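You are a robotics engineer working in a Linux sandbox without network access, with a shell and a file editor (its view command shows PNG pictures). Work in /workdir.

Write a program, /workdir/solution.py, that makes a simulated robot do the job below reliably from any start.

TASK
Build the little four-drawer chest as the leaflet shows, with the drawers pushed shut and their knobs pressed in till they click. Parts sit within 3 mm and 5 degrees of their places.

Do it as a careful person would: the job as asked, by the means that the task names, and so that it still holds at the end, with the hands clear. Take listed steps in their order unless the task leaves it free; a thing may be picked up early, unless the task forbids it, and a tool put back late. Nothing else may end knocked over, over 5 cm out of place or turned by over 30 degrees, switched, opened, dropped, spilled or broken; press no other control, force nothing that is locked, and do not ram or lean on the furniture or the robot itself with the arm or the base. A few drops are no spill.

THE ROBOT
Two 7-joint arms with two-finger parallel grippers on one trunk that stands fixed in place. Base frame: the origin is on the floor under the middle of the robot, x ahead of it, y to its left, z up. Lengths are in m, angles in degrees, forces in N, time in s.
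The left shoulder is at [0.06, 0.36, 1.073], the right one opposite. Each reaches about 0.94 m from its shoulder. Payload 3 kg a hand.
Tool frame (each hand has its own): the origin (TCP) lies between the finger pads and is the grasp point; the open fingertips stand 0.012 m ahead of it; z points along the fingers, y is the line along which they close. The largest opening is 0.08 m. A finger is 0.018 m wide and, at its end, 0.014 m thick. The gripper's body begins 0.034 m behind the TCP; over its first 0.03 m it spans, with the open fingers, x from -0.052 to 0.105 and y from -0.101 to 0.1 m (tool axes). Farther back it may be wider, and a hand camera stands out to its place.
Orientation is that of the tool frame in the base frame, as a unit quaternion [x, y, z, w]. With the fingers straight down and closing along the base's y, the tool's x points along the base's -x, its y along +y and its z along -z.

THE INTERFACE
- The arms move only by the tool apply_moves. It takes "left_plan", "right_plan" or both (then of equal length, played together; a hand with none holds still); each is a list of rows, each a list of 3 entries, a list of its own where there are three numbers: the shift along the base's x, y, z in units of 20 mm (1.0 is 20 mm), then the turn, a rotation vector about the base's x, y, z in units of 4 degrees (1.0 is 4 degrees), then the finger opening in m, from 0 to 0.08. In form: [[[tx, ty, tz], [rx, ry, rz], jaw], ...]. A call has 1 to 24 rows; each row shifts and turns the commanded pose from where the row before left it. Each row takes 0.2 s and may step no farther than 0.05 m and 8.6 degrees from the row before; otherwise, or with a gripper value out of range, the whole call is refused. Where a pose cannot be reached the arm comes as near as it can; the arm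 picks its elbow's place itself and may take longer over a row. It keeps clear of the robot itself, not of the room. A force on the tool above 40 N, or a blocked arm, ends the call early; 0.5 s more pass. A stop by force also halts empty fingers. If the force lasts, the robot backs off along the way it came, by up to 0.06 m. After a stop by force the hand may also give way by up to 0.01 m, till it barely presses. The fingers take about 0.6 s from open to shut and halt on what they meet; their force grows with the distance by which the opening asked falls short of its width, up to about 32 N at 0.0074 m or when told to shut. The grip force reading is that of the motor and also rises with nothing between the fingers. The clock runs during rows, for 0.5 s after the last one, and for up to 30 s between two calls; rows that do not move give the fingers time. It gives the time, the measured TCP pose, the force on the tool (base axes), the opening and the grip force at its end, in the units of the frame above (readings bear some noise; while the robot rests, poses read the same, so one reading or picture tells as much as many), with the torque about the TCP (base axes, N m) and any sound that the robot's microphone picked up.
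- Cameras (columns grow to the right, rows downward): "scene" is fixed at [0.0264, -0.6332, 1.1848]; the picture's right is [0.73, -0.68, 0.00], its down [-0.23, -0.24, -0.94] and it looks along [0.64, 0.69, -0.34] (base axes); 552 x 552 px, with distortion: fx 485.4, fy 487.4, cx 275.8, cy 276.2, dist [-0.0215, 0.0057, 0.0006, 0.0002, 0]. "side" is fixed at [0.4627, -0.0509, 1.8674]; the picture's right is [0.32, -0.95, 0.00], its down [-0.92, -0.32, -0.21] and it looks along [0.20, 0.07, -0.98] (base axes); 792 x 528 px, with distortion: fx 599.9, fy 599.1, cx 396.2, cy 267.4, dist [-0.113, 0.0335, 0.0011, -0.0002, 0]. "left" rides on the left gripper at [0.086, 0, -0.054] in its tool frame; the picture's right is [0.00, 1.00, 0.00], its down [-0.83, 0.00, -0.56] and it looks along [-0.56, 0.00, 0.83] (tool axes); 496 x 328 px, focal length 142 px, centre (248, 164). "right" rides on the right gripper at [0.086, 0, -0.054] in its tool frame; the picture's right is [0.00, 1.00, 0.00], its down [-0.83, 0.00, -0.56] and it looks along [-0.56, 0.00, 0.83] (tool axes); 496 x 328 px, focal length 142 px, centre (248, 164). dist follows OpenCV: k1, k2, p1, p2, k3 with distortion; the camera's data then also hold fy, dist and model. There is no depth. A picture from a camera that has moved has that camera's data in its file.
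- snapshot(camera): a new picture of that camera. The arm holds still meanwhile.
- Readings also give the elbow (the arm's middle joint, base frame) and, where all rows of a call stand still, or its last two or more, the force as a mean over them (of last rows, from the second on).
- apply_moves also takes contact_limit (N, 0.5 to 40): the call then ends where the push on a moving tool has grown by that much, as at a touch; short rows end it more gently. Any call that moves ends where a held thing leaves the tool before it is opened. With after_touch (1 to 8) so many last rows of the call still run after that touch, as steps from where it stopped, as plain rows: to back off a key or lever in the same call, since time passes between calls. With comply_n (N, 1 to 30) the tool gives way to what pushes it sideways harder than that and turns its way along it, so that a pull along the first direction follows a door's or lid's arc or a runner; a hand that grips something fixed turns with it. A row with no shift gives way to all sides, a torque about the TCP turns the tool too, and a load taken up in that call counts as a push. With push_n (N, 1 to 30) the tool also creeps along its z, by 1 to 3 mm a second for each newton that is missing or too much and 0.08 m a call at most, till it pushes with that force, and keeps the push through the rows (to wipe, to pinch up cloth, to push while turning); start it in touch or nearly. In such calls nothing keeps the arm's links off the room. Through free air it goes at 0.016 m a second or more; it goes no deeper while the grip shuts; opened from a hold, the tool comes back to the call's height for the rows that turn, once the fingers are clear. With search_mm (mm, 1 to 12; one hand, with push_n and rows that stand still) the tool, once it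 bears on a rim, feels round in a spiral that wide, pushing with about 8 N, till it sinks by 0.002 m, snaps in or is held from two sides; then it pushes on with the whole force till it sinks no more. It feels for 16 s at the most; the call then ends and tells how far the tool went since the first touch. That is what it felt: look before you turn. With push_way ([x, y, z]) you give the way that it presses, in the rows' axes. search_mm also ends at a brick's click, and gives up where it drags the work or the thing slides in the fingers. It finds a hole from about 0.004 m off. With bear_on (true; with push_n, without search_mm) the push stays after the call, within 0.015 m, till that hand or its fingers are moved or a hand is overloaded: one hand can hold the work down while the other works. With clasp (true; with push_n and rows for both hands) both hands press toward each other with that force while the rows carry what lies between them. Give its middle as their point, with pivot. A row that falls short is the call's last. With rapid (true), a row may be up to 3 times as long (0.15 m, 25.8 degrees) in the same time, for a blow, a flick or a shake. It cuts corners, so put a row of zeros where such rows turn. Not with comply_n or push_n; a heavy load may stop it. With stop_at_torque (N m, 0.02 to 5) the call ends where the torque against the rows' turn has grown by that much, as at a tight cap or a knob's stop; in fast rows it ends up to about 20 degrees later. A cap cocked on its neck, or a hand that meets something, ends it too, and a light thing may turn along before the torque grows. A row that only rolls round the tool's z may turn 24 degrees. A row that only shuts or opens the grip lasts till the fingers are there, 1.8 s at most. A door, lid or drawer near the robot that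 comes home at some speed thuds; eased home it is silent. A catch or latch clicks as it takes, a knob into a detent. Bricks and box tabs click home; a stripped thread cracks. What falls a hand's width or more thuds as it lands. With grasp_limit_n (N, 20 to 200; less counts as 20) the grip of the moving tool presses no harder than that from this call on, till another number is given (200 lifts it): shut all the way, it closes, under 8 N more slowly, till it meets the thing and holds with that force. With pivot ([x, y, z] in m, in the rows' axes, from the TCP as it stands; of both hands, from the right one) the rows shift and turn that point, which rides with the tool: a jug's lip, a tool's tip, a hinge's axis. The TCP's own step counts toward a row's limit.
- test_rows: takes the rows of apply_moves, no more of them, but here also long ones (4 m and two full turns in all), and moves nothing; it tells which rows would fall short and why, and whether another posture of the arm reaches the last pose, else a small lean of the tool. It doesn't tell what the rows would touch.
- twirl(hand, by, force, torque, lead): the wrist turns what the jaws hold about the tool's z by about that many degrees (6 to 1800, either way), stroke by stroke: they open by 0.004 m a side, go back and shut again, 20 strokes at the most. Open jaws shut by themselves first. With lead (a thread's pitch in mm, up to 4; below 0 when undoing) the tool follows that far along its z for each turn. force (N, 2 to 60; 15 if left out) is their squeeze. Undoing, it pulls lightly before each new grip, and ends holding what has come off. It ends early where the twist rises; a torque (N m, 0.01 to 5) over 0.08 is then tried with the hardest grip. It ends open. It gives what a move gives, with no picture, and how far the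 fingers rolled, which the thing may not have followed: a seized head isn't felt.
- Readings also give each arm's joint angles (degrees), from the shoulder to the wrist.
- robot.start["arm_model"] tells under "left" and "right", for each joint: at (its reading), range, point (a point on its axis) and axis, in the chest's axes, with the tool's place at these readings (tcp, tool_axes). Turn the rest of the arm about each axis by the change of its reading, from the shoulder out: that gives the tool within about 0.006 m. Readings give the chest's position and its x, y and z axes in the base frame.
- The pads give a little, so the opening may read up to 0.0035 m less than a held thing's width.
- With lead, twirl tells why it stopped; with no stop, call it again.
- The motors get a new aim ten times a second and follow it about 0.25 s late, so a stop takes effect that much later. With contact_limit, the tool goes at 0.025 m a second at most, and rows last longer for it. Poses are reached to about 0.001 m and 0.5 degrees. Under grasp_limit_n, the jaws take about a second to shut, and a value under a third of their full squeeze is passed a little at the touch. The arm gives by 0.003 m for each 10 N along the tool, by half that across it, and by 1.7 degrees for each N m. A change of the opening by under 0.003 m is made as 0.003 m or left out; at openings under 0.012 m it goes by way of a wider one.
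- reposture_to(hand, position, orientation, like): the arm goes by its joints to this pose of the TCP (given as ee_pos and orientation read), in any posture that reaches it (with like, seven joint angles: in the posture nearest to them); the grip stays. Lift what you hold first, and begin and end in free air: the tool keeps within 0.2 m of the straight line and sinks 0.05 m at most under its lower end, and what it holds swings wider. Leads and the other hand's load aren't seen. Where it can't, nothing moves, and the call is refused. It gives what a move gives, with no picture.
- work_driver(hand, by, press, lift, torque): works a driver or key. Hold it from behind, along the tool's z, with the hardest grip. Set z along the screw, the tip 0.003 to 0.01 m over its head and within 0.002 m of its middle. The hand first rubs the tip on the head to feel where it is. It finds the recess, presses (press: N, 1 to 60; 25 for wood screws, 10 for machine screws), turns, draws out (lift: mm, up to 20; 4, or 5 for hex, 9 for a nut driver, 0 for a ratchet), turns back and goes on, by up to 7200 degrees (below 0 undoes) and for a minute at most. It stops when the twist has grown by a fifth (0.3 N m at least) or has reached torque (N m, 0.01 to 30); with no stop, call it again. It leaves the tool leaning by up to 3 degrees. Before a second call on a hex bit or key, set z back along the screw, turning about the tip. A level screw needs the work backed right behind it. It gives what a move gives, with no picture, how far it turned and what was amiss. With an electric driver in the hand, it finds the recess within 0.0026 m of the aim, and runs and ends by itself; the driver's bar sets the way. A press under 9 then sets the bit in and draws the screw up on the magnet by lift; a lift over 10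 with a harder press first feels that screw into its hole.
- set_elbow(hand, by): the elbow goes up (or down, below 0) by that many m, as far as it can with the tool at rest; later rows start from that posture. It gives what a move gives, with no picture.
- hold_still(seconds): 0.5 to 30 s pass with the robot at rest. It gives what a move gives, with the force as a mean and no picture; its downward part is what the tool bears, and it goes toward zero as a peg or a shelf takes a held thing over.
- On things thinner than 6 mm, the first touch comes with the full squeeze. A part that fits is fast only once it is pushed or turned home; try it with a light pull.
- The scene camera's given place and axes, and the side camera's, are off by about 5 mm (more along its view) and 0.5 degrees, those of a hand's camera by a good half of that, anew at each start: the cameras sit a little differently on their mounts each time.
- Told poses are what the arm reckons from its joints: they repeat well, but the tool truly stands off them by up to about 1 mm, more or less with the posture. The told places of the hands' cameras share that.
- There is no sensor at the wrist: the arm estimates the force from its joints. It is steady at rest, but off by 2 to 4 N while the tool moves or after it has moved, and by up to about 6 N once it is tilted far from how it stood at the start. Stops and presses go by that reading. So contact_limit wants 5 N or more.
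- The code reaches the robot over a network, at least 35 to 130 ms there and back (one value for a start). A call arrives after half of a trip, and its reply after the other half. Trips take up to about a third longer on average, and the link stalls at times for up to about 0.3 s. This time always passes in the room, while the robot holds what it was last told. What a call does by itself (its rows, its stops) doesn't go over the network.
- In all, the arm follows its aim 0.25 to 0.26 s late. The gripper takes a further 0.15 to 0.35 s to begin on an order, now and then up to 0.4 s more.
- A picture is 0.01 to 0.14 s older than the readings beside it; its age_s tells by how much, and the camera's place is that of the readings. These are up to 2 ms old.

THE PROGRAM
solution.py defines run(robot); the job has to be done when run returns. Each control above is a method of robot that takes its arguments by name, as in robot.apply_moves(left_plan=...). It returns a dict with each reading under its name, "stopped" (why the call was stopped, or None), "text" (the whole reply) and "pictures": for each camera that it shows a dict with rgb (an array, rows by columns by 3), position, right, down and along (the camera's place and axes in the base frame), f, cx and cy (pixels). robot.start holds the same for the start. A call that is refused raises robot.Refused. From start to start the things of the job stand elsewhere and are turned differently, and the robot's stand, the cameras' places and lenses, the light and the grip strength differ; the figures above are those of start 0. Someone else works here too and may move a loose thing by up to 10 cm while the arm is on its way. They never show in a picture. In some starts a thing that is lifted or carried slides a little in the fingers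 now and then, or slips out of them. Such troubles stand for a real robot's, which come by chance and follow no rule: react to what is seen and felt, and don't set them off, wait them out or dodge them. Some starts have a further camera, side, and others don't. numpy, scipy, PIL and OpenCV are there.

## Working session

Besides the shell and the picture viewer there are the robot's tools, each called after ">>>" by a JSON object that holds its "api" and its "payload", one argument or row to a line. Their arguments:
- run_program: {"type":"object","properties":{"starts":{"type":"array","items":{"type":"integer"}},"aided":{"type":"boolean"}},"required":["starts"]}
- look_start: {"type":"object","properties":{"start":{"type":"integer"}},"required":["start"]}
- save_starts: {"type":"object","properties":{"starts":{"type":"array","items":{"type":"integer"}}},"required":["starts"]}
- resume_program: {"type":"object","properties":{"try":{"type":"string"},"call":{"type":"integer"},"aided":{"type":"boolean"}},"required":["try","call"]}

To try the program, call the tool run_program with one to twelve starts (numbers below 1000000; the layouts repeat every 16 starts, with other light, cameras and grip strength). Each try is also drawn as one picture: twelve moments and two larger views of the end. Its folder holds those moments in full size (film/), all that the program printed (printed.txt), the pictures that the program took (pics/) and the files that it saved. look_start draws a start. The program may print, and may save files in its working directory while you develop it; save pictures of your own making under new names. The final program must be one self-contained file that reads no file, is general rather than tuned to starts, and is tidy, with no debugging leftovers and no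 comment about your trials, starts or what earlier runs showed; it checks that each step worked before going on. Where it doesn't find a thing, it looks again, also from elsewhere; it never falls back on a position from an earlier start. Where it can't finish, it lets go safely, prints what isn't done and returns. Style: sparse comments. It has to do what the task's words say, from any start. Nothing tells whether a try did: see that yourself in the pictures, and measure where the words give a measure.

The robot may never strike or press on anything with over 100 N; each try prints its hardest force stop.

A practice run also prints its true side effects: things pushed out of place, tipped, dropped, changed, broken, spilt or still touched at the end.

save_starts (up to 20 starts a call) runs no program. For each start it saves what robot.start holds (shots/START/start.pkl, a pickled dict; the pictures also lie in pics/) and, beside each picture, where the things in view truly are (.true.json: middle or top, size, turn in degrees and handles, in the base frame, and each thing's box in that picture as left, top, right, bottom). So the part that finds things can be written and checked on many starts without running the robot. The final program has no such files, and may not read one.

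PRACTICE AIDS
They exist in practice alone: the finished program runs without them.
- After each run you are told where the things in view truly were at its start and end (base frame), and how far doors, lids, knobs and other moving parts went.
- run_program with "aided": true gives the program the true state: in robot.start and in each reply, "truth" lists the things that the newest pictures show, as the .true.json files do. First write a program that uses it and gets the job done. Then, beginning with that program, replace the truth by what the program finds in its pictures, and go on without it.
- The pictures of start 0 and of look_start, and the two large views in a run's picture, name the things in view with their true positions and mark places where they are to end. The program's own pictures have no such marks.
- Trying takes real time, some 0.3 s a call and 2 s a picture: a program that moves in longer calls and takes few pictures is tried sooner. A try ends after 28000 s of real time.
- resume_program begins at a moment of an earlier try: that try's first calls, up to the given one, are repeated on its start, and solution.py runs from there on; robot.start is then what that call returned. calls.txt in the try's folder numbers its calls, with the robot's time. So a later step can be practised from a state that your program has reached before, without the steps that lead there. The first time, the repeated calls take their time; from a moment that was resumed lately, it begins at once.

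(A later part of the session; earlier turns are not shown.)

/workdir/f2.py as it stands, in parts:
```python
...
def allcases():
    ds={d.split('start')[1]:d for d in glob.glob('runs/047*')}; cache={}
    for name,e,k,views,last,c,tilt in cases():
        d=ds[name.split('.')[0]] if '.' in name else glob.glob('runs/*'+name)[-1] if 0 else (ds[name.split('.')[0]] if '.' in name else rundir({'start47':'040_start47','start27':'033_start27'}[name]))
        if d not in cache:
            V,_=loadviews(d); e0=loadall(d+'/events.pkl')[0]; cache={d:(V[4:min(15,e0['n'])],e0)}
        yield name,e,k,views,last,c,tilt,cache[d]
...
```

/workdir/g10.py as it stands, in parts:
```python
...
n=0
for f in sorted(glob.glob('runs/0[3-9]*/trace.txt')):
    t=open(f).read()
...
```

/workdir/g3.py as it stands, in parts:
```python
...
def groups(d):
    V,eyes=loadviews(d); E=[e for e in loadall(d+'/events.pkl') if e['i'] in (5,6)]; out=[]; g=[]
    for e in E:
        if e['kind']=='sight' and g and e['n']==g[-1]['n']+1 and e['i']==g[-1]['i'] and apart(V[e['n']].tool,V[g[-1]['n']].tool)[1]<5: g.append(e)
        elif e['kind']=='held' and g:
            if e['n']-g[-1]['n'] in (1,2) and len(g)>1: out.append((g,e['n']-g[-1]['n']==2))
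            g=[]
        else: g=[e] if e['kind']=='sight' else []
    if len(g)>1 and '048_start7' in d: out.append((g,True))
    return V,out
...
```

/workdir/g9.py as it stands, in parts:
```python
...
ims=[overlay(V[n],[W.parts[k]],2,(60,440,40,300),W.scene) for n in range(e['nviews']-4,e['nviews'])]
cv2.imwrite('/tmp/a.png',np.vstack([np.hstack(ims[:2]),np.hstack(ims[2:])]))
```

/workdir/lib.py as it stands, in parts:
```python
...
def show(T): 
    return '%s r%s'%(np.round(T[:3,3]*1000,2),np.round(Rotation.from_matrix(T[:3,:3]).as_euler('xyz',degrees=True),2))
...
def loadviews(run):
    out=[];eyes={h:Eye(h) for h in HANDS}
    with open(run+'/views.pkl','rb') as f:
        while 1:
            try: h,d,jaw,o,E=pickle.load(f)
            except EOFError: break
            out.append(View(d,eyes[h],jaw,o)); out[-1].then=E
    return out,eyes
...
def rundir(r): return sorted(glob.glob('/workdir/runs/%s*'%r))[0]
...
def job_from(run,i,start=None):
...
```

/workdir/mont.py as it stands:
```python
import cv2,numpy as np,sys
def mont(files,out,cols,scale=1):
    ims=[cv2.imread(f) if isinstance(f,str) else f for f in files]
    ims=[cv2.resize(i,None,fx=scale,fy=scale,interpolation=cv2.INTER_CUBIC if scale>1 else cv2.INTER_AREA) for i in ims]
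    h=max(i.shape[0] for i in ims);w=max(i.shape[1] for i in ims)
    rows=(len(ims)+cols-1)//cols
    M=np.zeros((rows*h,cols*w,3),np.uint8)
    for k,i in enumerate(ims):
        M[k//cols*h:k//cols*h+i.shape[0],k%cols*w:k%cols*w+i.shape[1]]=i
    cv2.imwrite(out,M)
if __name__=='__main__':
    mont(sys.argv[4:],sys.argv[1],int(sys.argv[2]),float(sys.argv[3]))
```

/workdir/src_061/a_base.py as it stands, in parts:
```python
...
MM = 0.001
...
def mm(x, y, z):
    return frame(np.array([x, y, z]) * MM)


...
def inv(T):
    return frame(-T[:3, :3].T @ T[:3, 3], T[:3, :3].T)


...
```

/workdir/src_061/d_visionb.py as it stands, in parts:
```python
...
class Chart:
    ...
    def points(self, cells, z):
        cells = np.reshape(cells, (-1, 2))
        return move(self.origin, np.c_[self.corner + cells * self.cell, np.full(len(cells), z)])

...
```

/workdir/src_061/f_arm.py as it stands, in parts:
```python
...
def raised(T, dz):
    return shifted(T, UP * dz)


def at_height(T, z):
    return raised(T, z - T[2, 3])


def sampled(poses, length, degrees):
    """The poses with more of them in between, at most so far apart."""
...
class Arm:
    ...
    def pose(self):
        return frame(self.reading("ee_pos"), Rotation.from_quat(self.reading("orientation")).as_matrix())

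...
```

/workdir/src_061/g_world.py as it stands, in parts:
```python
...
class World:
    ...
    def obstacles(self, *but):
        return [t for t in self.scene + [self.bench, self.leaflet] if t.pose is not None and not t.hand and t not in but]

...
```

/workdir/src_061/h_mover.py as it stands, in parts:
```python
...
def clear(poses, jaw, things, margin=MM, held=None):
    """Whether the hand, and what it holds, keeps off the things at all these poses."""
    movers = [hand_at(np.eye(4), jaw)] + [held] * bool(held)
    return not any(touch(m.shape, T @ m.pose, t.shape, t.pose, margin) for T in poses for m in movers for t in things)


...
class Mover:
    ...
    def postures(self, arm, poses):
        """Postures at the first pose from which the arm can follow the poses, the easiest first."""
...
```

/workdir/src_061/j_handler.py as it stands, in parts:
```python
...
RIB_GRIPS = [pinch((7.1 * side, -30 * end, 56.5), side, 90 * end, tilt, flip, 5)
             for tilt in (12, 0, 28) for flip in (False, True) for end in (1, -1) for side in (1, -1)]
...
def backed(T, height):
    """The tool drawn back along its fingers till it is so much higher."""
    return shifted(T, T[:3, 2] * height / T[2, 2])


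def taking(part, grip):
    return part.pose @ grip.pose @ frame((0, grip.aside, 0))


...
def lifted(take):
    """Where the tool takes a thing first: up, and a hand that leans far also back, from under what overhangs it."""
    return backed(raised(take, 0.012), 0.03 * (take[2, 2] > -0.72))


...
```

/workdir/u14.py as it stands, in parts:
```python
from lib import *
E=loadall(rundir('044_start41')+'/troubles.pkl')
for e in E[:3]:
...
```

```bash
cd /workdir && cat src/d_visionb.py; sed -n 1,128p src/d_vision.py | sed -n 1,128p
```

```text
# ---------------------------------------------------------------- searching the bench

class Chart:
    """Views laid onto level planes over a stretch (x0, x1, y0, y1) of a frame."""

    def __init__(self, views, origin, stretch, cell=2 * MM, scene=()):
        self.views, self.origin, self.cell, self.scene = views, origin, cell, scene
        self.corner = np.array([stretch[0], stretch[2]])
        self.size = (int((stretch[1] - stretch[0]) / cell) // 4 * 4, int((stretch[3] - stretch[2]) / cell) // 4 * 4)
        self.layers = {}

    def points(self, cells, z):
        cells = np.reshape(cells, (-1, 2))
        return move(self.origin, np.c_[self.corner + cells * self.cell, np.full(len(cells), z)])

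    def laid(self, view, z, image=None):
        """The view's picture on the plane, and per cell a weight that grows with its sharpness."""
        c = move(inv(view.camera), self.points([(0, 1), (1, 0), (0, 0)], z))
        lens = np.array([[view.f, 0, view.centre[0]], [0, view.f, view.centre[1]], [0, 0, 1]])
        picture = cv2.warpPerspective(view.rgb if image is None else image, lens @ (c - [c[2], c[2], 0 * c[2]]).T,
                                      self.size[::-1], flags=cv2.INTER_LINEAR | cv2.WARP_INVERSE_MAP)
        coarse = np.mgrid[1.5:self.size[0]:4, 1.5:self.size[1]:4].transpose(1, 2, 0)
        points = self.points(coarse, z)
        ray = view.camera[:3, 3] - points
        weight = view.sees(points, self.scene, 8) * (np.maximum(ray[:, 2], 0) / (ray ** 2).sum(1)) ** 3
        return picture, cv2.resize(weight.reshape(coarse.shape[:2]).astype(np.float32), self.size[::-1])

    def blend(self, z, feature, floor=10.0):
        total = count = 0
        for view in self.views:
            picture, weight = self.laid(view, z)
            total, count = total + feature(picture) * weight[..., None], count + weight[..., None]
        return total / (count + floor)

    def spectrum(self, z):
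        level = int(round(z / (2 * MM)))
        if level not in self.layers:
            edges = cv2.GaussianBlur(self.blend(level * 2 * MM, edge_map), (0, 0), 0.7)
            self.layers[level] = fft.fft2(-edges[..., 0] + 1j * edges[..., 1], self.padded)
        return self.layers[level]

    @property
    def padded(self):
        return tuple(fft.next_fast_len(n + 60) for n in self.size)

    def scan(self, shape, rest, yaws, lifts, count):
        """For each lift, the best places (score, pose) for a shape that lies as rest tells, by its upper edges."""
        eye = move(inv(rest), UP * 10)
        points, tangents, outward, _ = shape.outline(eye)
        keep = ~shape.hides(eye, points + 2e-4 * outward) & (np.abs(tangents @ rest[2, :3]) < 0.5)
        keep &= outward @ rest[2, :3] > -0.1
        points, normals = move(rest, points[keep]), tangents[keep] @ rest[:2, :3].T
        bins = np.round((points[:, 2] - points[:, 2].max()) / (7 * MM))
        groups = [bins == b for b in np.unique(bins) if (bins == b).mean() > 0.12]
        spots, angles = points[:, 0] + 1j * points[:, 1], -(normals[:, 0] + 1j * normals[:, 1]) ** 2
        layers = np.array([[self.spectrum(np.median(points[group, 2]) + lift) for lift in lifts] for group in groups])
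        best, best_yaw = np.zeros((2, len(lifts), *self.size), np.float32)
        for yaw in yaws if groups else ():
            spin, product = np.exp(1j * np.radians(yaw)), 0
            for group, layer in zip(groups, layers):
                cells, stamp = spots[group] * spin / self.cell, np.zeros(self.padded, np.complex64)
                np.add.at(stamp, (np.round(cells.real).astype(int), np.round(cells.imag).astype(int)),
                          angles[group] * spin ** 2)
                product = product + layer * fft.fft2(stamp).conj()
            score = fft.ifft2(product).real[:, :self.size[0], :self.size[1]] / float(np.sum(groups))
            best_yaw[score > best] = yaw
            best = np.maximum(best, score)
        return [(best[k, i, j], frame(self.points((i, j), lift)[0], self.origin[:3, :3]) @ turn("z", best_yaw[k, i, j]) @ rest)
                for k, lift in enumerate(lifts) for i, j in peaks(best[k], 9, count)]


def peaks(score, width, count):
    cells = np.argwhere((score == ndimage.maximum_filter(score, width)) & (score > 0))
    return cells[np.argsort(-score[tuple(cells.T)])[:count]]


def greenness(rgb):
    r, g, b = np.log(cv2.GaussianBlur(rgb, (0, 0), 0.8) + 5).transpose(2, 0, 1)
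    signs = [(2 * g - r - b - 0.1) / 0.12, (g - r + 0.04) / 0.06, (g - b) / 0.04, (g - 3.6) / 0.3]
    return np.clip(np.min(signs, 0), 0, 1)[..., None]


def paleness(rgb):
    r, _, b = np.log(cv2.GaussianBlur(rgb, (0, 0), 1) + 15).transpose(2, 0, 1)
    disc = cv2.getStructuringElement(cv2.MORPH_ELLIPSE, (9, 9))
    warmer, lighter = (cv2.morphologyEx(x, cv2.MORPH_TOPHAT, disc) for x in (r - b, r))
    return (np.clip(warmer + 0.25 * lighter, 0, 0.25) * np.clip((0.75 - r + b) / 0.2, 0, 1))[..., None]


def glint(rgb):
    red = np.log(cv2.GaussianBlur(rgb[..., 0], (0, 0), 0.7) + 15)
    disc = cv2.getStructuringElement(cv2.MORPH_ELLIPSE, (7, 7))
    return np.clip(cv2.morphologyEx(red, cv2.MORPH_TOPHAT, disc), 0, 0.7)[..., None]


def brassiness(rgb):
    r, g, b = np.log(cv2.GaussianBlur(rgb, (0, 0), 1) + 15).transpose(2, 0, 1)
    return (np.clip(2 * g - r - b - 0.05, 0, 0.25) * np.clip((r - g) / 0.04, 0, 1))[..., None]


def tones(rgb):
    """Colours as bins of brightness, warmth and greenness."""
    r, g, b = np.moveaxis(np.log(np.maximum(rgb, 0) + 8), -1, 0)
    bins = [(g - 2) / 0.2, (r - b + 0.4) / 0.06, (2 * g - r - b + 0.4) / 0.04]
    return np.ravel_multi_index(np.array(bins, int), (24, 24, 24), mode="clip")


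def palette(views, thing, others):
    """For each tone, how surely it belongs to the thing."""
    def shares(colours):
        counts = np.bincount(tones(np.vstack(colours)), minlength=24 ** 3).reshape(24, 24, 24).astype(np.float32)
        return ndimage.gaussian_filter(counts, (1.5, 1, 1)).ravel() / (counts.sum() + 1)

    points = move(thing.pose, thing.shape.core)
    own = shares([view.sample(view.project(points)[None])[0][view.sees(points, others)] for view in views])
    return own / (own + shares([view.rgb[:BODY_ROW:3, ::3].reshape(-1, 3) for view in views]) + 1e-5)


def tinted(view, colours, others, level):
    """The view with a picture of where it shows these colours; it counts less where others stand above the level."""
    rows, columns, _ = view.rgb.shape
    pixels = np.mgrid[0.5:rows:2, 0.5:columns:2][::-1].reshape(2, -1).T
    free = view.sees(view.onto_level(pixels, level), others).reshape(-1, (columns + 1) // 2).astype(np.float32)
    view = copy.copy(view)
    view.rgb = np.minimum(colours[tones(view.rgb)], 0.4 + cv2.erode(cv2.resize(free, (columns, rows)), np.ones((5, 5))))
    return view


def tumbles(chart, shape, last):
    """Poses, the best first, at which the shape fills the room where the chart's views show something."""
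    rng, T = np.random.default_rng(0), inv(chart.origin) @ last @ frame(shape.middle)
    volume = np.dstack([chart.blend(z, np.atleast_3d) for z in np.arange(0.5, 42) * chart.cell])
    corner, rim = np.r_[chart.corner, chart.cell / 2], rng.choice(len(shape.points), 60)
    inner, outer = (shape.points[rim] + d * shape.outward[rim] for d in (-0.002, 0.005))
    probes, weights = np.vstack([shape.core[:40], inner, outer]) - shape.middle, np.repeat([6, -7], [100, 60])

    def merit(x):
        placed = probes @ (Rotation.from_rotvec(x[:, 3:]).as_matrix() @ T[:3, :3]).transpose(0, 2, 1) + x[:, None, :3]
        return weights @ ndimage.map_coordinates(volume, ((placed - corner) / chart.cell).T, order=1)

    spots = np.argwhere(volume >= 0) * chart.cell + corner
    odds = (volume[volume >= 0] + 0.01) ** 4 * np.exp(-np.linalg.norm(spots[:, :2] - T[:2, 3], axis=1) / 0.06)
    falls = np.c_[rng.laplace(0, 0.4, 40000), rng.uniform(-2, 2, 40000), rng.normal(0, 0.35, 40000)]
    x = np.c_[rng.choice(spots, len(falls), p=odds / odds.sum()), Rotation.from_euler("xyz", falls).as_rotvec() @ T[:3, :3].T]
    x = x[np.argsort(-merit(x))[:300]]
    score = merit(x)
    for size in np.geomspace(0.01, 0.001, 250):
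        trial = x + rng.normal(0, size, x.shape) * (1, 1, 1, 15, 15, 15)
        better = merit(trial)
        x[better > score], score = trial[better > score], np.maximum(score, better)
    while score.max() > 0:
        best = x[score.argmax()]
        score[np.linalg.norm(x[:, :3] - best[:3], axis=1) < 0.008] = 0
        yield chart.origin @ nudged(frame(R=T[:3, :3]), best) @ frame(-shape.middle)


def find_mat(views, z):
    """The frame at the middle of the mat's front edge, x pointing into the bench; None if no mat shows."""
    chart = Chart(views, np.eye(4), (-0.1, 1.3, -1.1, 1.1), 5 * MM)
    green = ndimage.binary_opening(chart.blend(z, greenness, 0.3)[..., 0] > 0.5)
    labels, _ = ndimage.label(ndimage.binary_dilation(green, iterations=5))
    sizes = np.bincount(labels[green], minlength=1)
    if sizes.max() * chart.cell ** 2 < 0.01:
        return None
    points = chart.points(np.argwhere(green & (labels == sizes.argmax())), z)
    bearing, options = np.degrees(np.arctan2(*points.mean(0)[1::-1])), []
    for yaw in bearing + np.arange(-40, 40.1, 0.5):
        x, y, _ = move(turn("z", -yaw), points).T
        front = np.percentile(x, 0.3)
        middle = np.percentile(y, [1, 99]).mean()
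        options.append((np.exp((front - np.maximum(x, front)) / 0.02).sum(), turn("z", yaw) @ frame((front, middle, z))))
    return max(options, key=lambda o: o[0])[1]


def bench_height(views, mat):
    """The level at which the views agree best on the mat's outline."""
    chart = Chart(views, mat, (-0.2, 0.5, -0.4, 0.4), 4 * MM)
    outlines = [greenness(view.rgb)[..., 0] for view in views]
    levels, scores = np.arange(-0.15, 0.15, 4 * MM), []
    for z in levels:
        laid = [chart.laid(view, z, outline) for view, outline in zip(views, outlines)]
        maps = np.array([(g - cv2.GaussianBlur(g, (0, 0), 2)) * (w > 1) for g, w in laid])
        scores.append((maps.sum(0) ** 2).sum() / ((maps ** 2).sum() + 1e-6))
    return mat[2, 3] + levels[np.argmax(scores)]

# ---------------------------------------------------------------- vision

MOUNT = frame((0.086, 0, -0.054), np.array([[0, 1, 0], [-0.8269, 0, -0.5624], [-0.5624, 0, 0.8269]]).T)
BODY_ROW = 268
FINGER_LINES = [((10.6, 2, 7.9), (10.6, 13, 7.9)), ((10.6, 8, -3.7), (10.6, 8, 5.9)),
                ((10.6, 13.1, -3.7), (10.6, 13.4, 5.9)), ((10.8, 16.6, -9.7), (11.7, 23.5, -22.2)),
                ((7.6, 8, -5.7), (-5.4, 8, -5.7)), ((-8.4, 3, -5.7), (-8.4, 8, -5.7))]


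class Thing:
    """A part and its pose: in the base frame, or in the tool frame of the hand that holds it."""

    def __init__(self, name, shape, pose=None, hand=None):
        self.name, self.shape, self.pose, self.hand = name, shape, pose, hand
        self.match, self.count = 0.0, 0


class Eye:
    """A hand's camera; its mount is refined from what it sees."""

    def __init__(self, hand):
        self.hand, self.pose = hand, MOUNT.copy()


class View:
    def __init__(self, picture, eye, jaw, other_tool=None):
        self.eye, self.jaw = eye, jaw
        self.rgb = np.asarray(picture["rgb"], np.float32)
        self.rgb = self.rgb * (100 / max(self.rgb[:BODY_ROW].mean(), 20)) ** 0.5
        axes = np.array([picture[k] for k in ("right", "down", "along")]).T
        self.tool = frame(picture["position"], Rotation.from_matrix(axes).as_matrix()) @ inv(MOUNT)
        self.tools = {hand: self.tool if hand == eye.hand else other_tool for hand in HANDS}
        self.f, self.centre = picture["f"], np.array([picture["cx"], picture["cy"]]) - 0.5
        j = jaw / 2 / MM
        finger = [(-10.5, 10.5, j, j + 16, -12, 13), (-12, 12, j + 2, j + 29, -60, -9)]
        self.fingers = np.array(finger + [(a, b, -d, -c, e, f) for a, b, c, d, e, f in finger]).reshape(-1, 3, 2) * MM

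    @property
    def camera(self):
        return self.tool @ self.eye.pose

    def edge_map(self):
        return cv2.GaussianBlur(edge_map(self.rgb), (0, 0), 0.7)

    def brass(self):
        return brassiness(self.rgb)[..., 0]

    def parent(self, thing):
        return self.tools[thing.hand] if thing.hand else np.eye(4)

    def placed(self, thing):
        return self.parent(thing) @ thing.pose

    def project(self, points):
        c = move(inv(self.camera), points)
        return c[..., :2] / np.maximum(c[..., 2:], 1e-3) * self.f + self.centre

    def onto_level(self, pixels, z):
        pixels = np.atleast_2d(pixels)
        rays = np.c_[(pixels - self.centre) / self.f, np.ones(len(pixels))] @ self.camera[:3, :3].T
        origin = self.camera[:3, 3]
        return origin + rays * (z - origin[2]) / np.minimum(rays[:, 2:], -1e-3)

    def sees(self, points, things=(), border=4):
        u, v = self.project(points).T
        seen = (u > border) & (u < self.rgb.shape[1] - 1 - border) & (v > border) & (v < BODY_ROW)
        origin = self.camera[:3, 3]
        seen[seen] = ~boxes_hide(self.fingers, self.eye.pose[:3, 3], move(inv(self.tool), points[seen]))
        for thing in things:
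            if thing.pose is None or not seen.any():
                continue
            back = inv(self.placed(thing))
            eye, local = move(back, origin), move(back, points[seen])
            bounds = np.c_[thing.shape.low, thing.shape.high][None]
            hidden = boxes_hide(bounds, eye, local)
            if hidden.any():
                hidden[hidden] = thing.shape.hides(eye, local[hidden])
                seen[seen] = ~hidden
        return seen

    def sample(self, pixels, image=None):
        pixels = pixels.astype(np.float32)
        return cv2.remap(self.rgb if image is None else image, pixels[..., 0], pixels[..., 1], cv2.INTER_CUBIC,
                         borderMode=cv2.BORDER_REPLICATE)

    def edges(self, thing, scene=(), crowd=2.0):
        """The visible edge samples of a thing: own points, pixels, pixel normals, line numbers and axes (3: none)."""
        T = self.placed(thing)
        points, tangents, outward, line = thing.shape.outline(move(inv(T), self.camera[:3, 3]))
        keep = self.sees(move(T, points + 1e-4 * outward), [thing] + [s for s in scene if s is not thing])
        points, tangents, line = points[keep], tangents[keep], line[keep]
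        pixels = self.project(move(T, points))
        step = self.project(move(T, points + MM * tangents)) - pixels
        normals = unit(step)[:, ::-1] * [1, -1]
        keep = np.linalg.norm(step, axis=1) > 0.1
        if crowd and len(pixels) > 1:
            i, j = cKDTree(pixels).query_pairs(crowd + 1.5, output_type="ndarray").T
            gap = np.abs(((pixels[i] - pixels[j]) * normals[i]).sum(1))
            clash = (line[i] != line[j]) & (gap < crowd) & (np.abs((normals[i] * normals[j]).sum(1)) > 0.9)
            keep[i[clash]] = keep[j[clash]] = False
        way = np.where(np.abs(tangents).max(1) > 0.999, np.abs(tangents).argmax(1), 3)
        return points[keep], pixels[keep], normals[keep], line[keep], way[keep]

    def find_edges(self, pixels, normals, line, reach):
        """For each sample, the offset along its normal to the likeliest picture edge, and that edge's strength."""
        offsets = np.arange(-np.ceil(reach) - 1.5, np.ceil(reach) + 1.6, 0.5)
        grid = pixels[:, None] + offsets[None, :, None] * normals[:, None]
        along = normals[:, None, ::-1] * [1, -1]
        profile = sum(self.sample(grid + s * along) for s in (-1, 0, 1)) / 3
        slope = (profile[:, 2:] - profile[:, :-2]) / (0.5 + profile.mean((1, 2), keepdims=True) / 200)
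        total, count = slope.copy(), np.ones(len(slope))
        for k in (1, 2):
            same = (line[k:] == line[:-k]) & (np.linalg.norm(pixels[k:] - pixels[:-k], axis=1) < 7)
            for here, there in ((slice(k, None), slice(None, -k)), (slice(None, -k), slice(k, None))):
                total[here] += slope[there] * same[:, None, None]
                count[here] += same
        size = np.linalg.norm(total, axis=2) / count[:, None]
        before, peak, after = size[:, :-2], size[:, 1:-1], size[:, 2:]
        offsets = offsets[2:-2]
        merit = np.where((peak > before) & (peak >= after), peak ** 0.7 * np.exp(-(offsets / reach) ** 2), 0)
        rows, best = np.arange(len(size)), merit.argmax(1)
        a, b, c = before[rows, best], peak[rows, best], after[rows, best]
        offset = offsets[best] + np.clip(0.25 * (c - a) / np.maximum(2 * b - a - c, 1e-6), -0.25, 0.25)
        return offset, np.where(merit[rows, best] > 0, b, 0)
```

```bash
cd /workdir && export OMP_NUM_THREADS=1; ls runs/061_start68 runs/033_start27; cat > g11.py <<'EOF'
from lib import *
ims=[]
for r in ['033_start27','033_start31','040_start47','044_start41','046_start55','030_start20','030_start24','048_start7']:
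    d=rundir(r); V,eyes=loadviews(d); L=open(d+'/trace.txt').read().split('\n')
    k=[i for i,l in enumerate(L) if 'TROUBLE' in l and 'panel' in l]
    if not k: continue
    k=[i for i in k if 'slipped' in L[i]][-1:] or k[:1]
    n=max(int(m) for m in re.findall(r' v(\d+) ','\n'.join(L[:k[0]])))
    print(r,L[k[0]],n,[l for l in L[:k[0]] if l and l[0]!='#'][-1][:60],'->',L[k[0]+1][:50])
    im=np.clip(255*(V[n+2].rgb[20:280,60:440,::-1]/255.)**0.75,0,255).astype(np.uint8)[::-1,::-1].copy(); cv2.putText(im,r,(5,15),0,0.5,(0,255,255)); ims.append(im)
while len(ims)%4: ims.append(ims[0]*0)
cv2.imwrite('/tmp/a.png',np.vstack([np.hstack(ims[i:i+4]) for i in range(0,len(ims),4)]))
EOF
python3 g11.py
```

```text
runs/033_start27:
calls.txt
events.pkl
film
film.png
pics
printed.txt
solution.py
trace.txt
troubles.pkl
views.pkl

runs/061_start68:
calls.txt
events.pkl
film
film.png
pics
printed.txt
solution.py
trace.txt
troubles.pkl
views.pkl
033_start27 # TROUBLE the left side panel slipped out of the fingers 26 188.2 l apply n24  [731.2 133.9 951.5] r[ 179.9    0.3 -177. -> 189.7 r set_e n0 {'hand': 'right', 'by': 0.25} [ 4
033_start31 # TROUBLE the right side panel does not go into its seat 47 248.1 l apply n2  [736.9 -49.7 857. ] r[ 175.3   -2.2 -179.6 -> # test l n3 left hand would fall short: row 1 (row
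040_start47 # TROUBLE the left side panel slipped out of the fingers 38 219.5 l apply n5  [674.8 376.6 851.2] r[-179.9   -0.1  179.1 -> 229.2 l apply n16  [735.1  86.6 950. ] r[179.9   9
044_start41 # TROUBLE the right side panel slipped out of the fingers 40 259.6 l apply n5  [693.1 283.6 850.1] r[179.9  -0.  178.9] F -> 271.6 l apply n24  [ 564.7  359.3 1089.2] r[180.  
046_start55 # TROUBLE the right side panel slipped out of the fingers 29 182.7 l apply n5  [680.6 295.5 850.7] r[-179.8   -0.1  179.9 -> 186.1 l apply n5  [679.9 295.7 987.1] r[-179.8   -
030_start20 # TROUBLE the right side panel slipped out of the fingers 32 198.0 l apply n5  [635.  227.7 850.6] r[ 179.7    0.1 -179.4 -> 203.9 l apply n16  [636.  228.3 999.9] r[-179.8   
030_start24 # TROUBLE the right side panel slipped out of the fingers 120 656.2 l apply n5  [671.9 282.8 850.5] r[ 179.8   -0.2 -177.  -> 661.7 l apply n11  [673.2 274.6 998.7] r[ 179.9   
```

View /tmp/a.png

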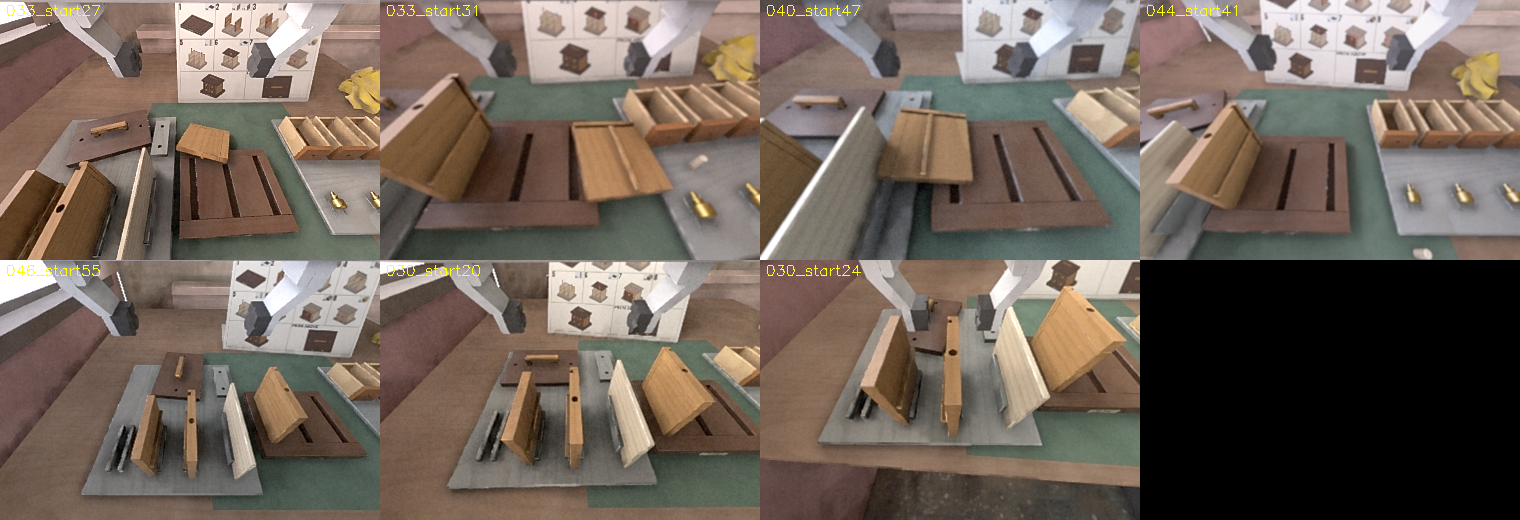

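```bash
cd /workdir && export OMP_NUM_THREADS=1; cat > g12.py <<'EOF'
from lib import *
import mock,time
j=job_from('061_start68',1); W=j.world; part=W.panels[0]
print(show(part.pose))
for g in RIB_GRIPS:
    side=np.sign(g.pose[0,3])
    if not np.isclose((side*part.shape.points[:,0]).max(),12*MM): continue
    take=taking(part,g); top=take[2,3]+part.shape.high[2]+0.03
    poses=[backed(take,0.045),take,lifted(take),at_height(lifted(take),top)]
    fetching=sampled([take,poses[0],raised(poses[0],0.08),*poses[:4]],0.015,9)
    print(show(g.pose),[t.name for t in j.obstacles(j.arms[0]) if not clear(fetching,g.jaw,[t])],[bool(j.postures(a,poses)) for a in j.arms])
print(show(inv(W.panels[3].pose)@part.pose@mm(7,0,56.5)))
EOF
python3 g12.py; cat src/b_shapes.py | sed -n 60,132p
```

```text
[694.13  42.81 767.09] r[ -2.95 -81.88 -90.05]
[ 21.1  -23.77  56.5 ] r[  90.   -0. -102.] ['back panel'] [True, True]
[21.1  23.77 56.5 ] r[-90.  -0. 102.] ['back panel'] [True, False]
[ 21.1  -23.77  56.5 ] r[-90.   0.  78.] ['back panel'] [True, True]
[21.1  23.77 56.5 ] r[ 90.   0. -78.] ['back panel'] [True, False]
[ 19.5 -30.   56.5] r[ 90.   0. -90.] ['back panel'] [True, True]
[19.5 30.  56.5] r[-90.   0.  90.] ['back panel'] [True, True]
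[ 19.5 -30.   56.5] r[-90.   0.  90.] ['back panel'] [True, True]
[19.5 30.  56.5] r[ 90.   0. -90.] ['back panel'] [True, True]
[ 22.27 -27.87  56.5 ] r[  90.    0. -118.] ['back panel'] [True, True]
[22.27 27.87 56.5 ] r[-90.   0. 118.] [] [False, False]
[ 22.27 -27.87  56.5 ] r[-90.   0.  62.] ['back panel'] [True, True]
[22.27 27.87 56.5 ] r[ 90.   0. -62.] [] [False, False]
[ 48.17 -58.01  34.02] r[ -2.95 -81.88 -90.83]
        """Some points scattered through the shape's boxes."""
        points = np.random.default_rng(0).uniform(self.low, self.high, (2000, 3))
        return points[self.holds(points)][:150]

    def alike(self, T):
        """The poses in which the shape takes up about the same room as at T."""
        size = self.high - self.low
        return [T @ frame(self.middle, R) @ frame(-self.middle) for R in Rotation.create_group("O").as_matrix()
                if np.abs(np.abs(R @ size) - size).max() < 0.015]

    def near(self, points, margin):
        p = points[((points > self.low - margin) & (points < self.high + margin)).all(1)][:, None]
        return ((p > self.solids[..., 0] - margin) & (p < self.solids[..., 1] + margin)).all(2).any()

    def distance(self, points):
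        """From points to the shape's bounding box."""
        return np.linalg.norm(points - np.clip(points, self.low, self.high), axis=-1)

    def outline(self, eye):
        """Edge samples as seen from eye: the fixed ones and the rods' two sides."""
        parts = [(self.points, self.tangents, self.outward, self.line)]
        for i, (axis, centre, radius, half) in enumerate(self.rods):
            t = np.eye(3)[axis]
            across = (eye - centre) * (1 - t)
            lean = min(radius / np.linalg.norm(across), 1.0)
            along = np.linspace(-half, half, max(3, int(2 * half / MM)))[1:-1, None] * t
            for sign in (-1, 1):
                out = lean * unit(across) + sign * np.sqrt(1 - lean ** 2) * np.cross(t, unit(across))
                parts.append((centre + radius * out + along, np.tile(t, (len(along), 1)),
                              np.tile(out, (len(along), 1)), np.full(len(along), 900 + 2 * i + (sign > 0))))
        return [np.concatenate(column) for column in zip(*parts)]

    def hides(self, eye, points):
        hidden = boxes_hide(self.boxes, eye, points)
        for axis, centre, radius, half in self.rods:
            side = np.arange(3) != axis
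            o, d = eye - centre, points - eye + 1e-12
            a, b = (d[:, side] ** 2).sum(1), d[:, side] @ o[side]
            root = np.sqrt(np.maximum(b * b - a * (o[side] @ o[side] - radius ** 2), 0))
            caps = (np.array([[-half], [half]]) - o[axis]) / d[:, axis]
            near, far = np.maximum((-b - root) / a, caps.min(0)), np.minimum((root - b) / a, caps.max(0))
            hidden |= (near < far) & (near < 1) & (far > 0)
        return hidden


def boxes_hide(boxes, eye, points):
    t = (boxes[None] - eye[:, None]) / (points - eye + 1e-12)[:, None, :, None]
    near, far = np.minimum(t[..., 0], t[..., 1]).max(2), np.maximum(t[..., 0], t[..., 1]).min(2)
    return ((near < far) & (near < 1) & (far > 0)).any(1)


def touch(a, A, b, B, margin=0.0):
    """Whether shape a at pose A comes within margin of shape b at pose B."""
    X = inv(A) @ B
    if a.distance(move(X, b.middle)) > b.radius + 2 * abs(margin):
        return False
    return a.near(move(X, b.points), margin) or b.near(move(inv(X), a.points), margin)


def mirrored(boxes):
    return [(-b[1], -b[0]) + tuple(b[2:]) for b in boxes]


def joined(members, step=2.0):
    """One shape of several, each given with a pose that is square to the axes."""
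    boxes, rods, holes = [], [], []
    for shape, T in members:
        boxes += [np.sort(move(T, box.T), 0).T.ravel().round(6) / MM for box in shape.boxes]
        for kept, given in ((rods, shape.given_rods), (holes, shape.given_holes)):
            kept += [(np.abs(T[:3, axis]).argmax(), move(T, np.array(centre) * MM) / MM, *sizes)
                     for axis, centre, *sizes in given]
    return Shape(boxes, rods, holes, step=step)
```

```bash
cd /workdir; cat build.py; python3 build.py; wc solution.py; awk 'length>120 {print FILENAME":"FNR": "length}' src/*.py | tr '\n' ' '; echo; python3 - <<'EOF'
import ast,re,collections
s=open('/workdir/solution.py').read(); t=ast.parse(s)
words=collections.Counter(re.findall(r'[A-Za-z_]\w*',s))
for n in ast.walk(t):
    if isinstance(n,(ast.FunctionDef,ast.ClassDef)) and words[n.name]<2: print('unused def',n.name)
    if isinstance(n,ast.Name) and isinstance(n.ctx,ast.Store) and words[n.id]<2: print('unused name',n.id,n.lineno)
    if isinstance(n,ast.Attribute) and isinstance(n.ctx,ast.Store):
        if not any(isinstance(m,ast.Attribute) and m.attr==n.attr and isinstance(m.ctx,ast.Load) for m in ast.walk(t)): print('attr never read',n.attr)
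    if isinstance(n,ast.FunctionDef):
        loads={m.id for m in ast.walk(n) if isinstance(m,ast.Name) and isinstance(m.ctx,ast.Load)}
        for m in ast.walk(n):
            if isinstance(m,ast.Name) and isinstance(m.ctx,ast.Store) and m.id not in loads and m.id!='_': print('local unused',n.name,m.id)
        for a in n.args.args:
            if a.arg not in loads and a.arg!='self': print('arg unused',n.name,a.arg)
EOF
grep -n "#" solution.py | grep -v "# -----" | cut -c1-170
```

```text
import glob,sys
if len(sys.argv)>1:
    s=''.join(open(f).read() for f in sorted(glob.glob('/workdir/src/[a-z]_*.py')))+open('/workdir/devlib.py').read()+'\n'+open(sys.argv[1]).read()
else:
    s=''.join(open(f).read() for f in sorted(glob.glob('/workdir/src/[a-z]_*.py')))
compile(s,'solution.py','exec')
open('/workdir/solution.py','w').write(s)
  2318  14527 118440 solution.py
src/d_vision.py:200: 124 src/d_visionb.py:70: 127 src/d_visionb.py:146: 126 src/d_visionb.py:173: 121 src/f_arm.py:102: 124 src/g_world.py:52: 121 src/h_mover.py:158: 122 src/i_seer.py:8: 121 src/j_handler.py:39: 121 src/j_handler.py:84: 121 src/j_handler.py:103: 121 src/j_handler.py:106: 121 src/k_job.py:42: 127 src/k_job.py:45: 121 src/k_job.py:84: 134 src/k_job.py:156: 123 src/k_job.py:157: 121 src/k_job.py:166: 123 src/k_job.py:168: 121 
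unused def wrap
local unused joined kept
local unused joined kept
unused def run
215:# Parts in their own axes: x to the right as seen from the chest's front, y to the back, z up from the foot.
411:                weight /= 1 + 0.13 * np.bincount(line, weight)[line]  # the samples of a line share part of their error
438:        if thing.shape is KNOB and not thing.hand:  # its colour tells more than its edges
755:NICHE = (-0.59, 0.51)  # the bench's y at which an arm's joints meet the walls
1394:        onward = poses[1:2] if arm.other.held else poses[1:]  # a hand that hands something over is gone by then
1429:# Places of the hand over the bench: x, y, z, heading, tilt.
1546:        if part.shape is DOWEL:  # dowel and knob are too small for the picture to tell how far away they are
1559:# The tool's pose in the part's frame, the opening to come with, the width read when it is held,
1560:# and how far off the middle the open fingers come down.
1590:# A dowel has to lie along the whole pad, or it tilts when it is pressed. By its head it can only be moved aside.
1602:# A lying panel is lifted by one end of its rib; the other hand then takes it by the other end of its top edge.
1607:# Offsets in mm at which a held part feels for its opening: along the finger pads, and across them.
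1683:        sideways = self.side_views(arm, part) if part.shape is BACK else []  # it is taken edge on
1708:            arm.shift(UP * 2 * MM)  # they may have shut on its holder
1745:        if arm.held is not self.world.top and self.sight(view, chest, 0.4) > 0.012:  # the top hides it
1748:            ref.pose, play = chest.pose @ ref.seat, 1.5 if ref.shape is DOWEL_HOLE else 0.7  # a side panel may lean
1767:        firm = arm.held.shape is not BACK  # a push on its corner would swing that in the fingers
1778:            arm.shift(-way * 0.01)  # half of it only takes the push off
1820:            # A part that is well inside is not lifted again, as that would lift its seat too.
1959:# Leaning fingertips set into a slot of the plinth, by which it can be slid and turned.
1964:# A finger's corner hooked into an end of the middle slot: it reaches farther, but only draws the plinth along.
1975:    # ---- where the chest is built
2018:    # ---- step 1: the plinth
2106:    # ---- steps 2 to 6: the carcass
2159:    # ---- steps 7 and 8: drawers and knobs
2258:    # ---- the whole
```

```bash
cd /workdir && awk 'length>120 {print FILENAME":"FNR": "$0}' src/*.py
```

```text
src/d_vision.py:200:             thing.match = thing.match / 2 + 2 * np.mean([view.sample(view.project(core), view.brass) for view, *_ in found])
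src/d_visionb.py:70:         return [(best[k, i, j], frame(self.points((i, j), lift)[0], self.origin[:3, :3]) @ turn("z", best_yaw[k, i, j]) @ rest)
src/d_visionb.py:146:     x = np.c_[rng.choice(spots, len(falls), p=odds / odds.sum()), Rotation.from_euler("xyz", falls).as_rotvec() @ T[:3, :3].T]
src/d_visionb.py:173:         options.append((np.exp((front - np.maximum(x, front)) / 0.02).sum(), turn("z", yaw) @ frame((front, middle, z))))
src/f_arm.py:102:                 doubt += np.linalg.norm(step * (1, 1, 1, 0.25, 0.25, 0.25)) * (0.1 if self.chain.margin(q)[0] > 12 else 0.6)
src/g_world.py:52:         return [t for t in self.scene + [self.bench, self.leaflet] if t.pose is not None and not t.hand and t not in but]
src/h_mover.py:158:             worst[alive] = np.min([worst[alive], arm.chain.margin(q[alive]), twist, room * 500, elbow * 200], 0) * reached
src/i_seer.py:8:           (0.17, -0.20, 0.17, 0, 0), (0.20, -0.19, 0.17, 70, 0), (0.23, -0.30, 0.17, 0, 15), (0.20, -0.34, 0.17, -70, 0)]
src/j_handler.py:39:                             for grip in grips((0, 0, height), range(0, 360, 30), (tilt,), 24, 7)] for height in (22, 31))
src/j_handler.py:84:     return frame(corner) @ turn("y", np.sign(corner[0]) * roll) @ turn("x", -np.sign(corner[1]) * pitch) @ frame(-corner)
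src/j_handler.py:103:             poses = [backed(take, 0.045), take, lifted(take), at_height(lifted(take), top), at_height(put[0], top), *put]
src/j_handler.py:106:                 if (arm is not self.steadying and in_range(arm, poses) and clear(fetching, grip.jaw, self.obstacles(arm))
src/k_job.py:42:         for tilt, spot, heading, roll in itertools.product(range(0, 76, 15), HOLD_SPOTS, range(0, 360, 30), (0, 180, 90, 270)):
src/k_job.py:45:             if in_range(arm, poses) and clear(poses[::-1], 0, things, 0.012) and clear([raised(T, 0.004)], 0, [carcass]):
src/k_job.py:84:             free = [T for T in path if min(apart(T, end)[0] + apart(T, end)[1] * 0.002 for end in (start, self.station)) > 2 * margin]
src/k_job.py:156:             arm.play([between(A, B) * [1, 1, 0, 0, 0, 1] for A, B in zip(poses, poses[1:])], push_n=8, push_way=[0, 0, -1])
src/k_job.py:157:             chest.pose = flat(*(arm.pose @ inv(wedge.pose))[:2, 3], self.world.level, yaw_of(arm.pose @ inv(wedge.pose)))
src/k_job.py:166:         loose, lean = [part for part in parts if not part.fitted], np.eye(4) if corner is None else leaning(corner, 5, 1.5)
src/k_job.py:168:         taken = self.fetch(option for grip, way in ways for option in self.carries(loose, [grip], self.world.chest, way))
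```

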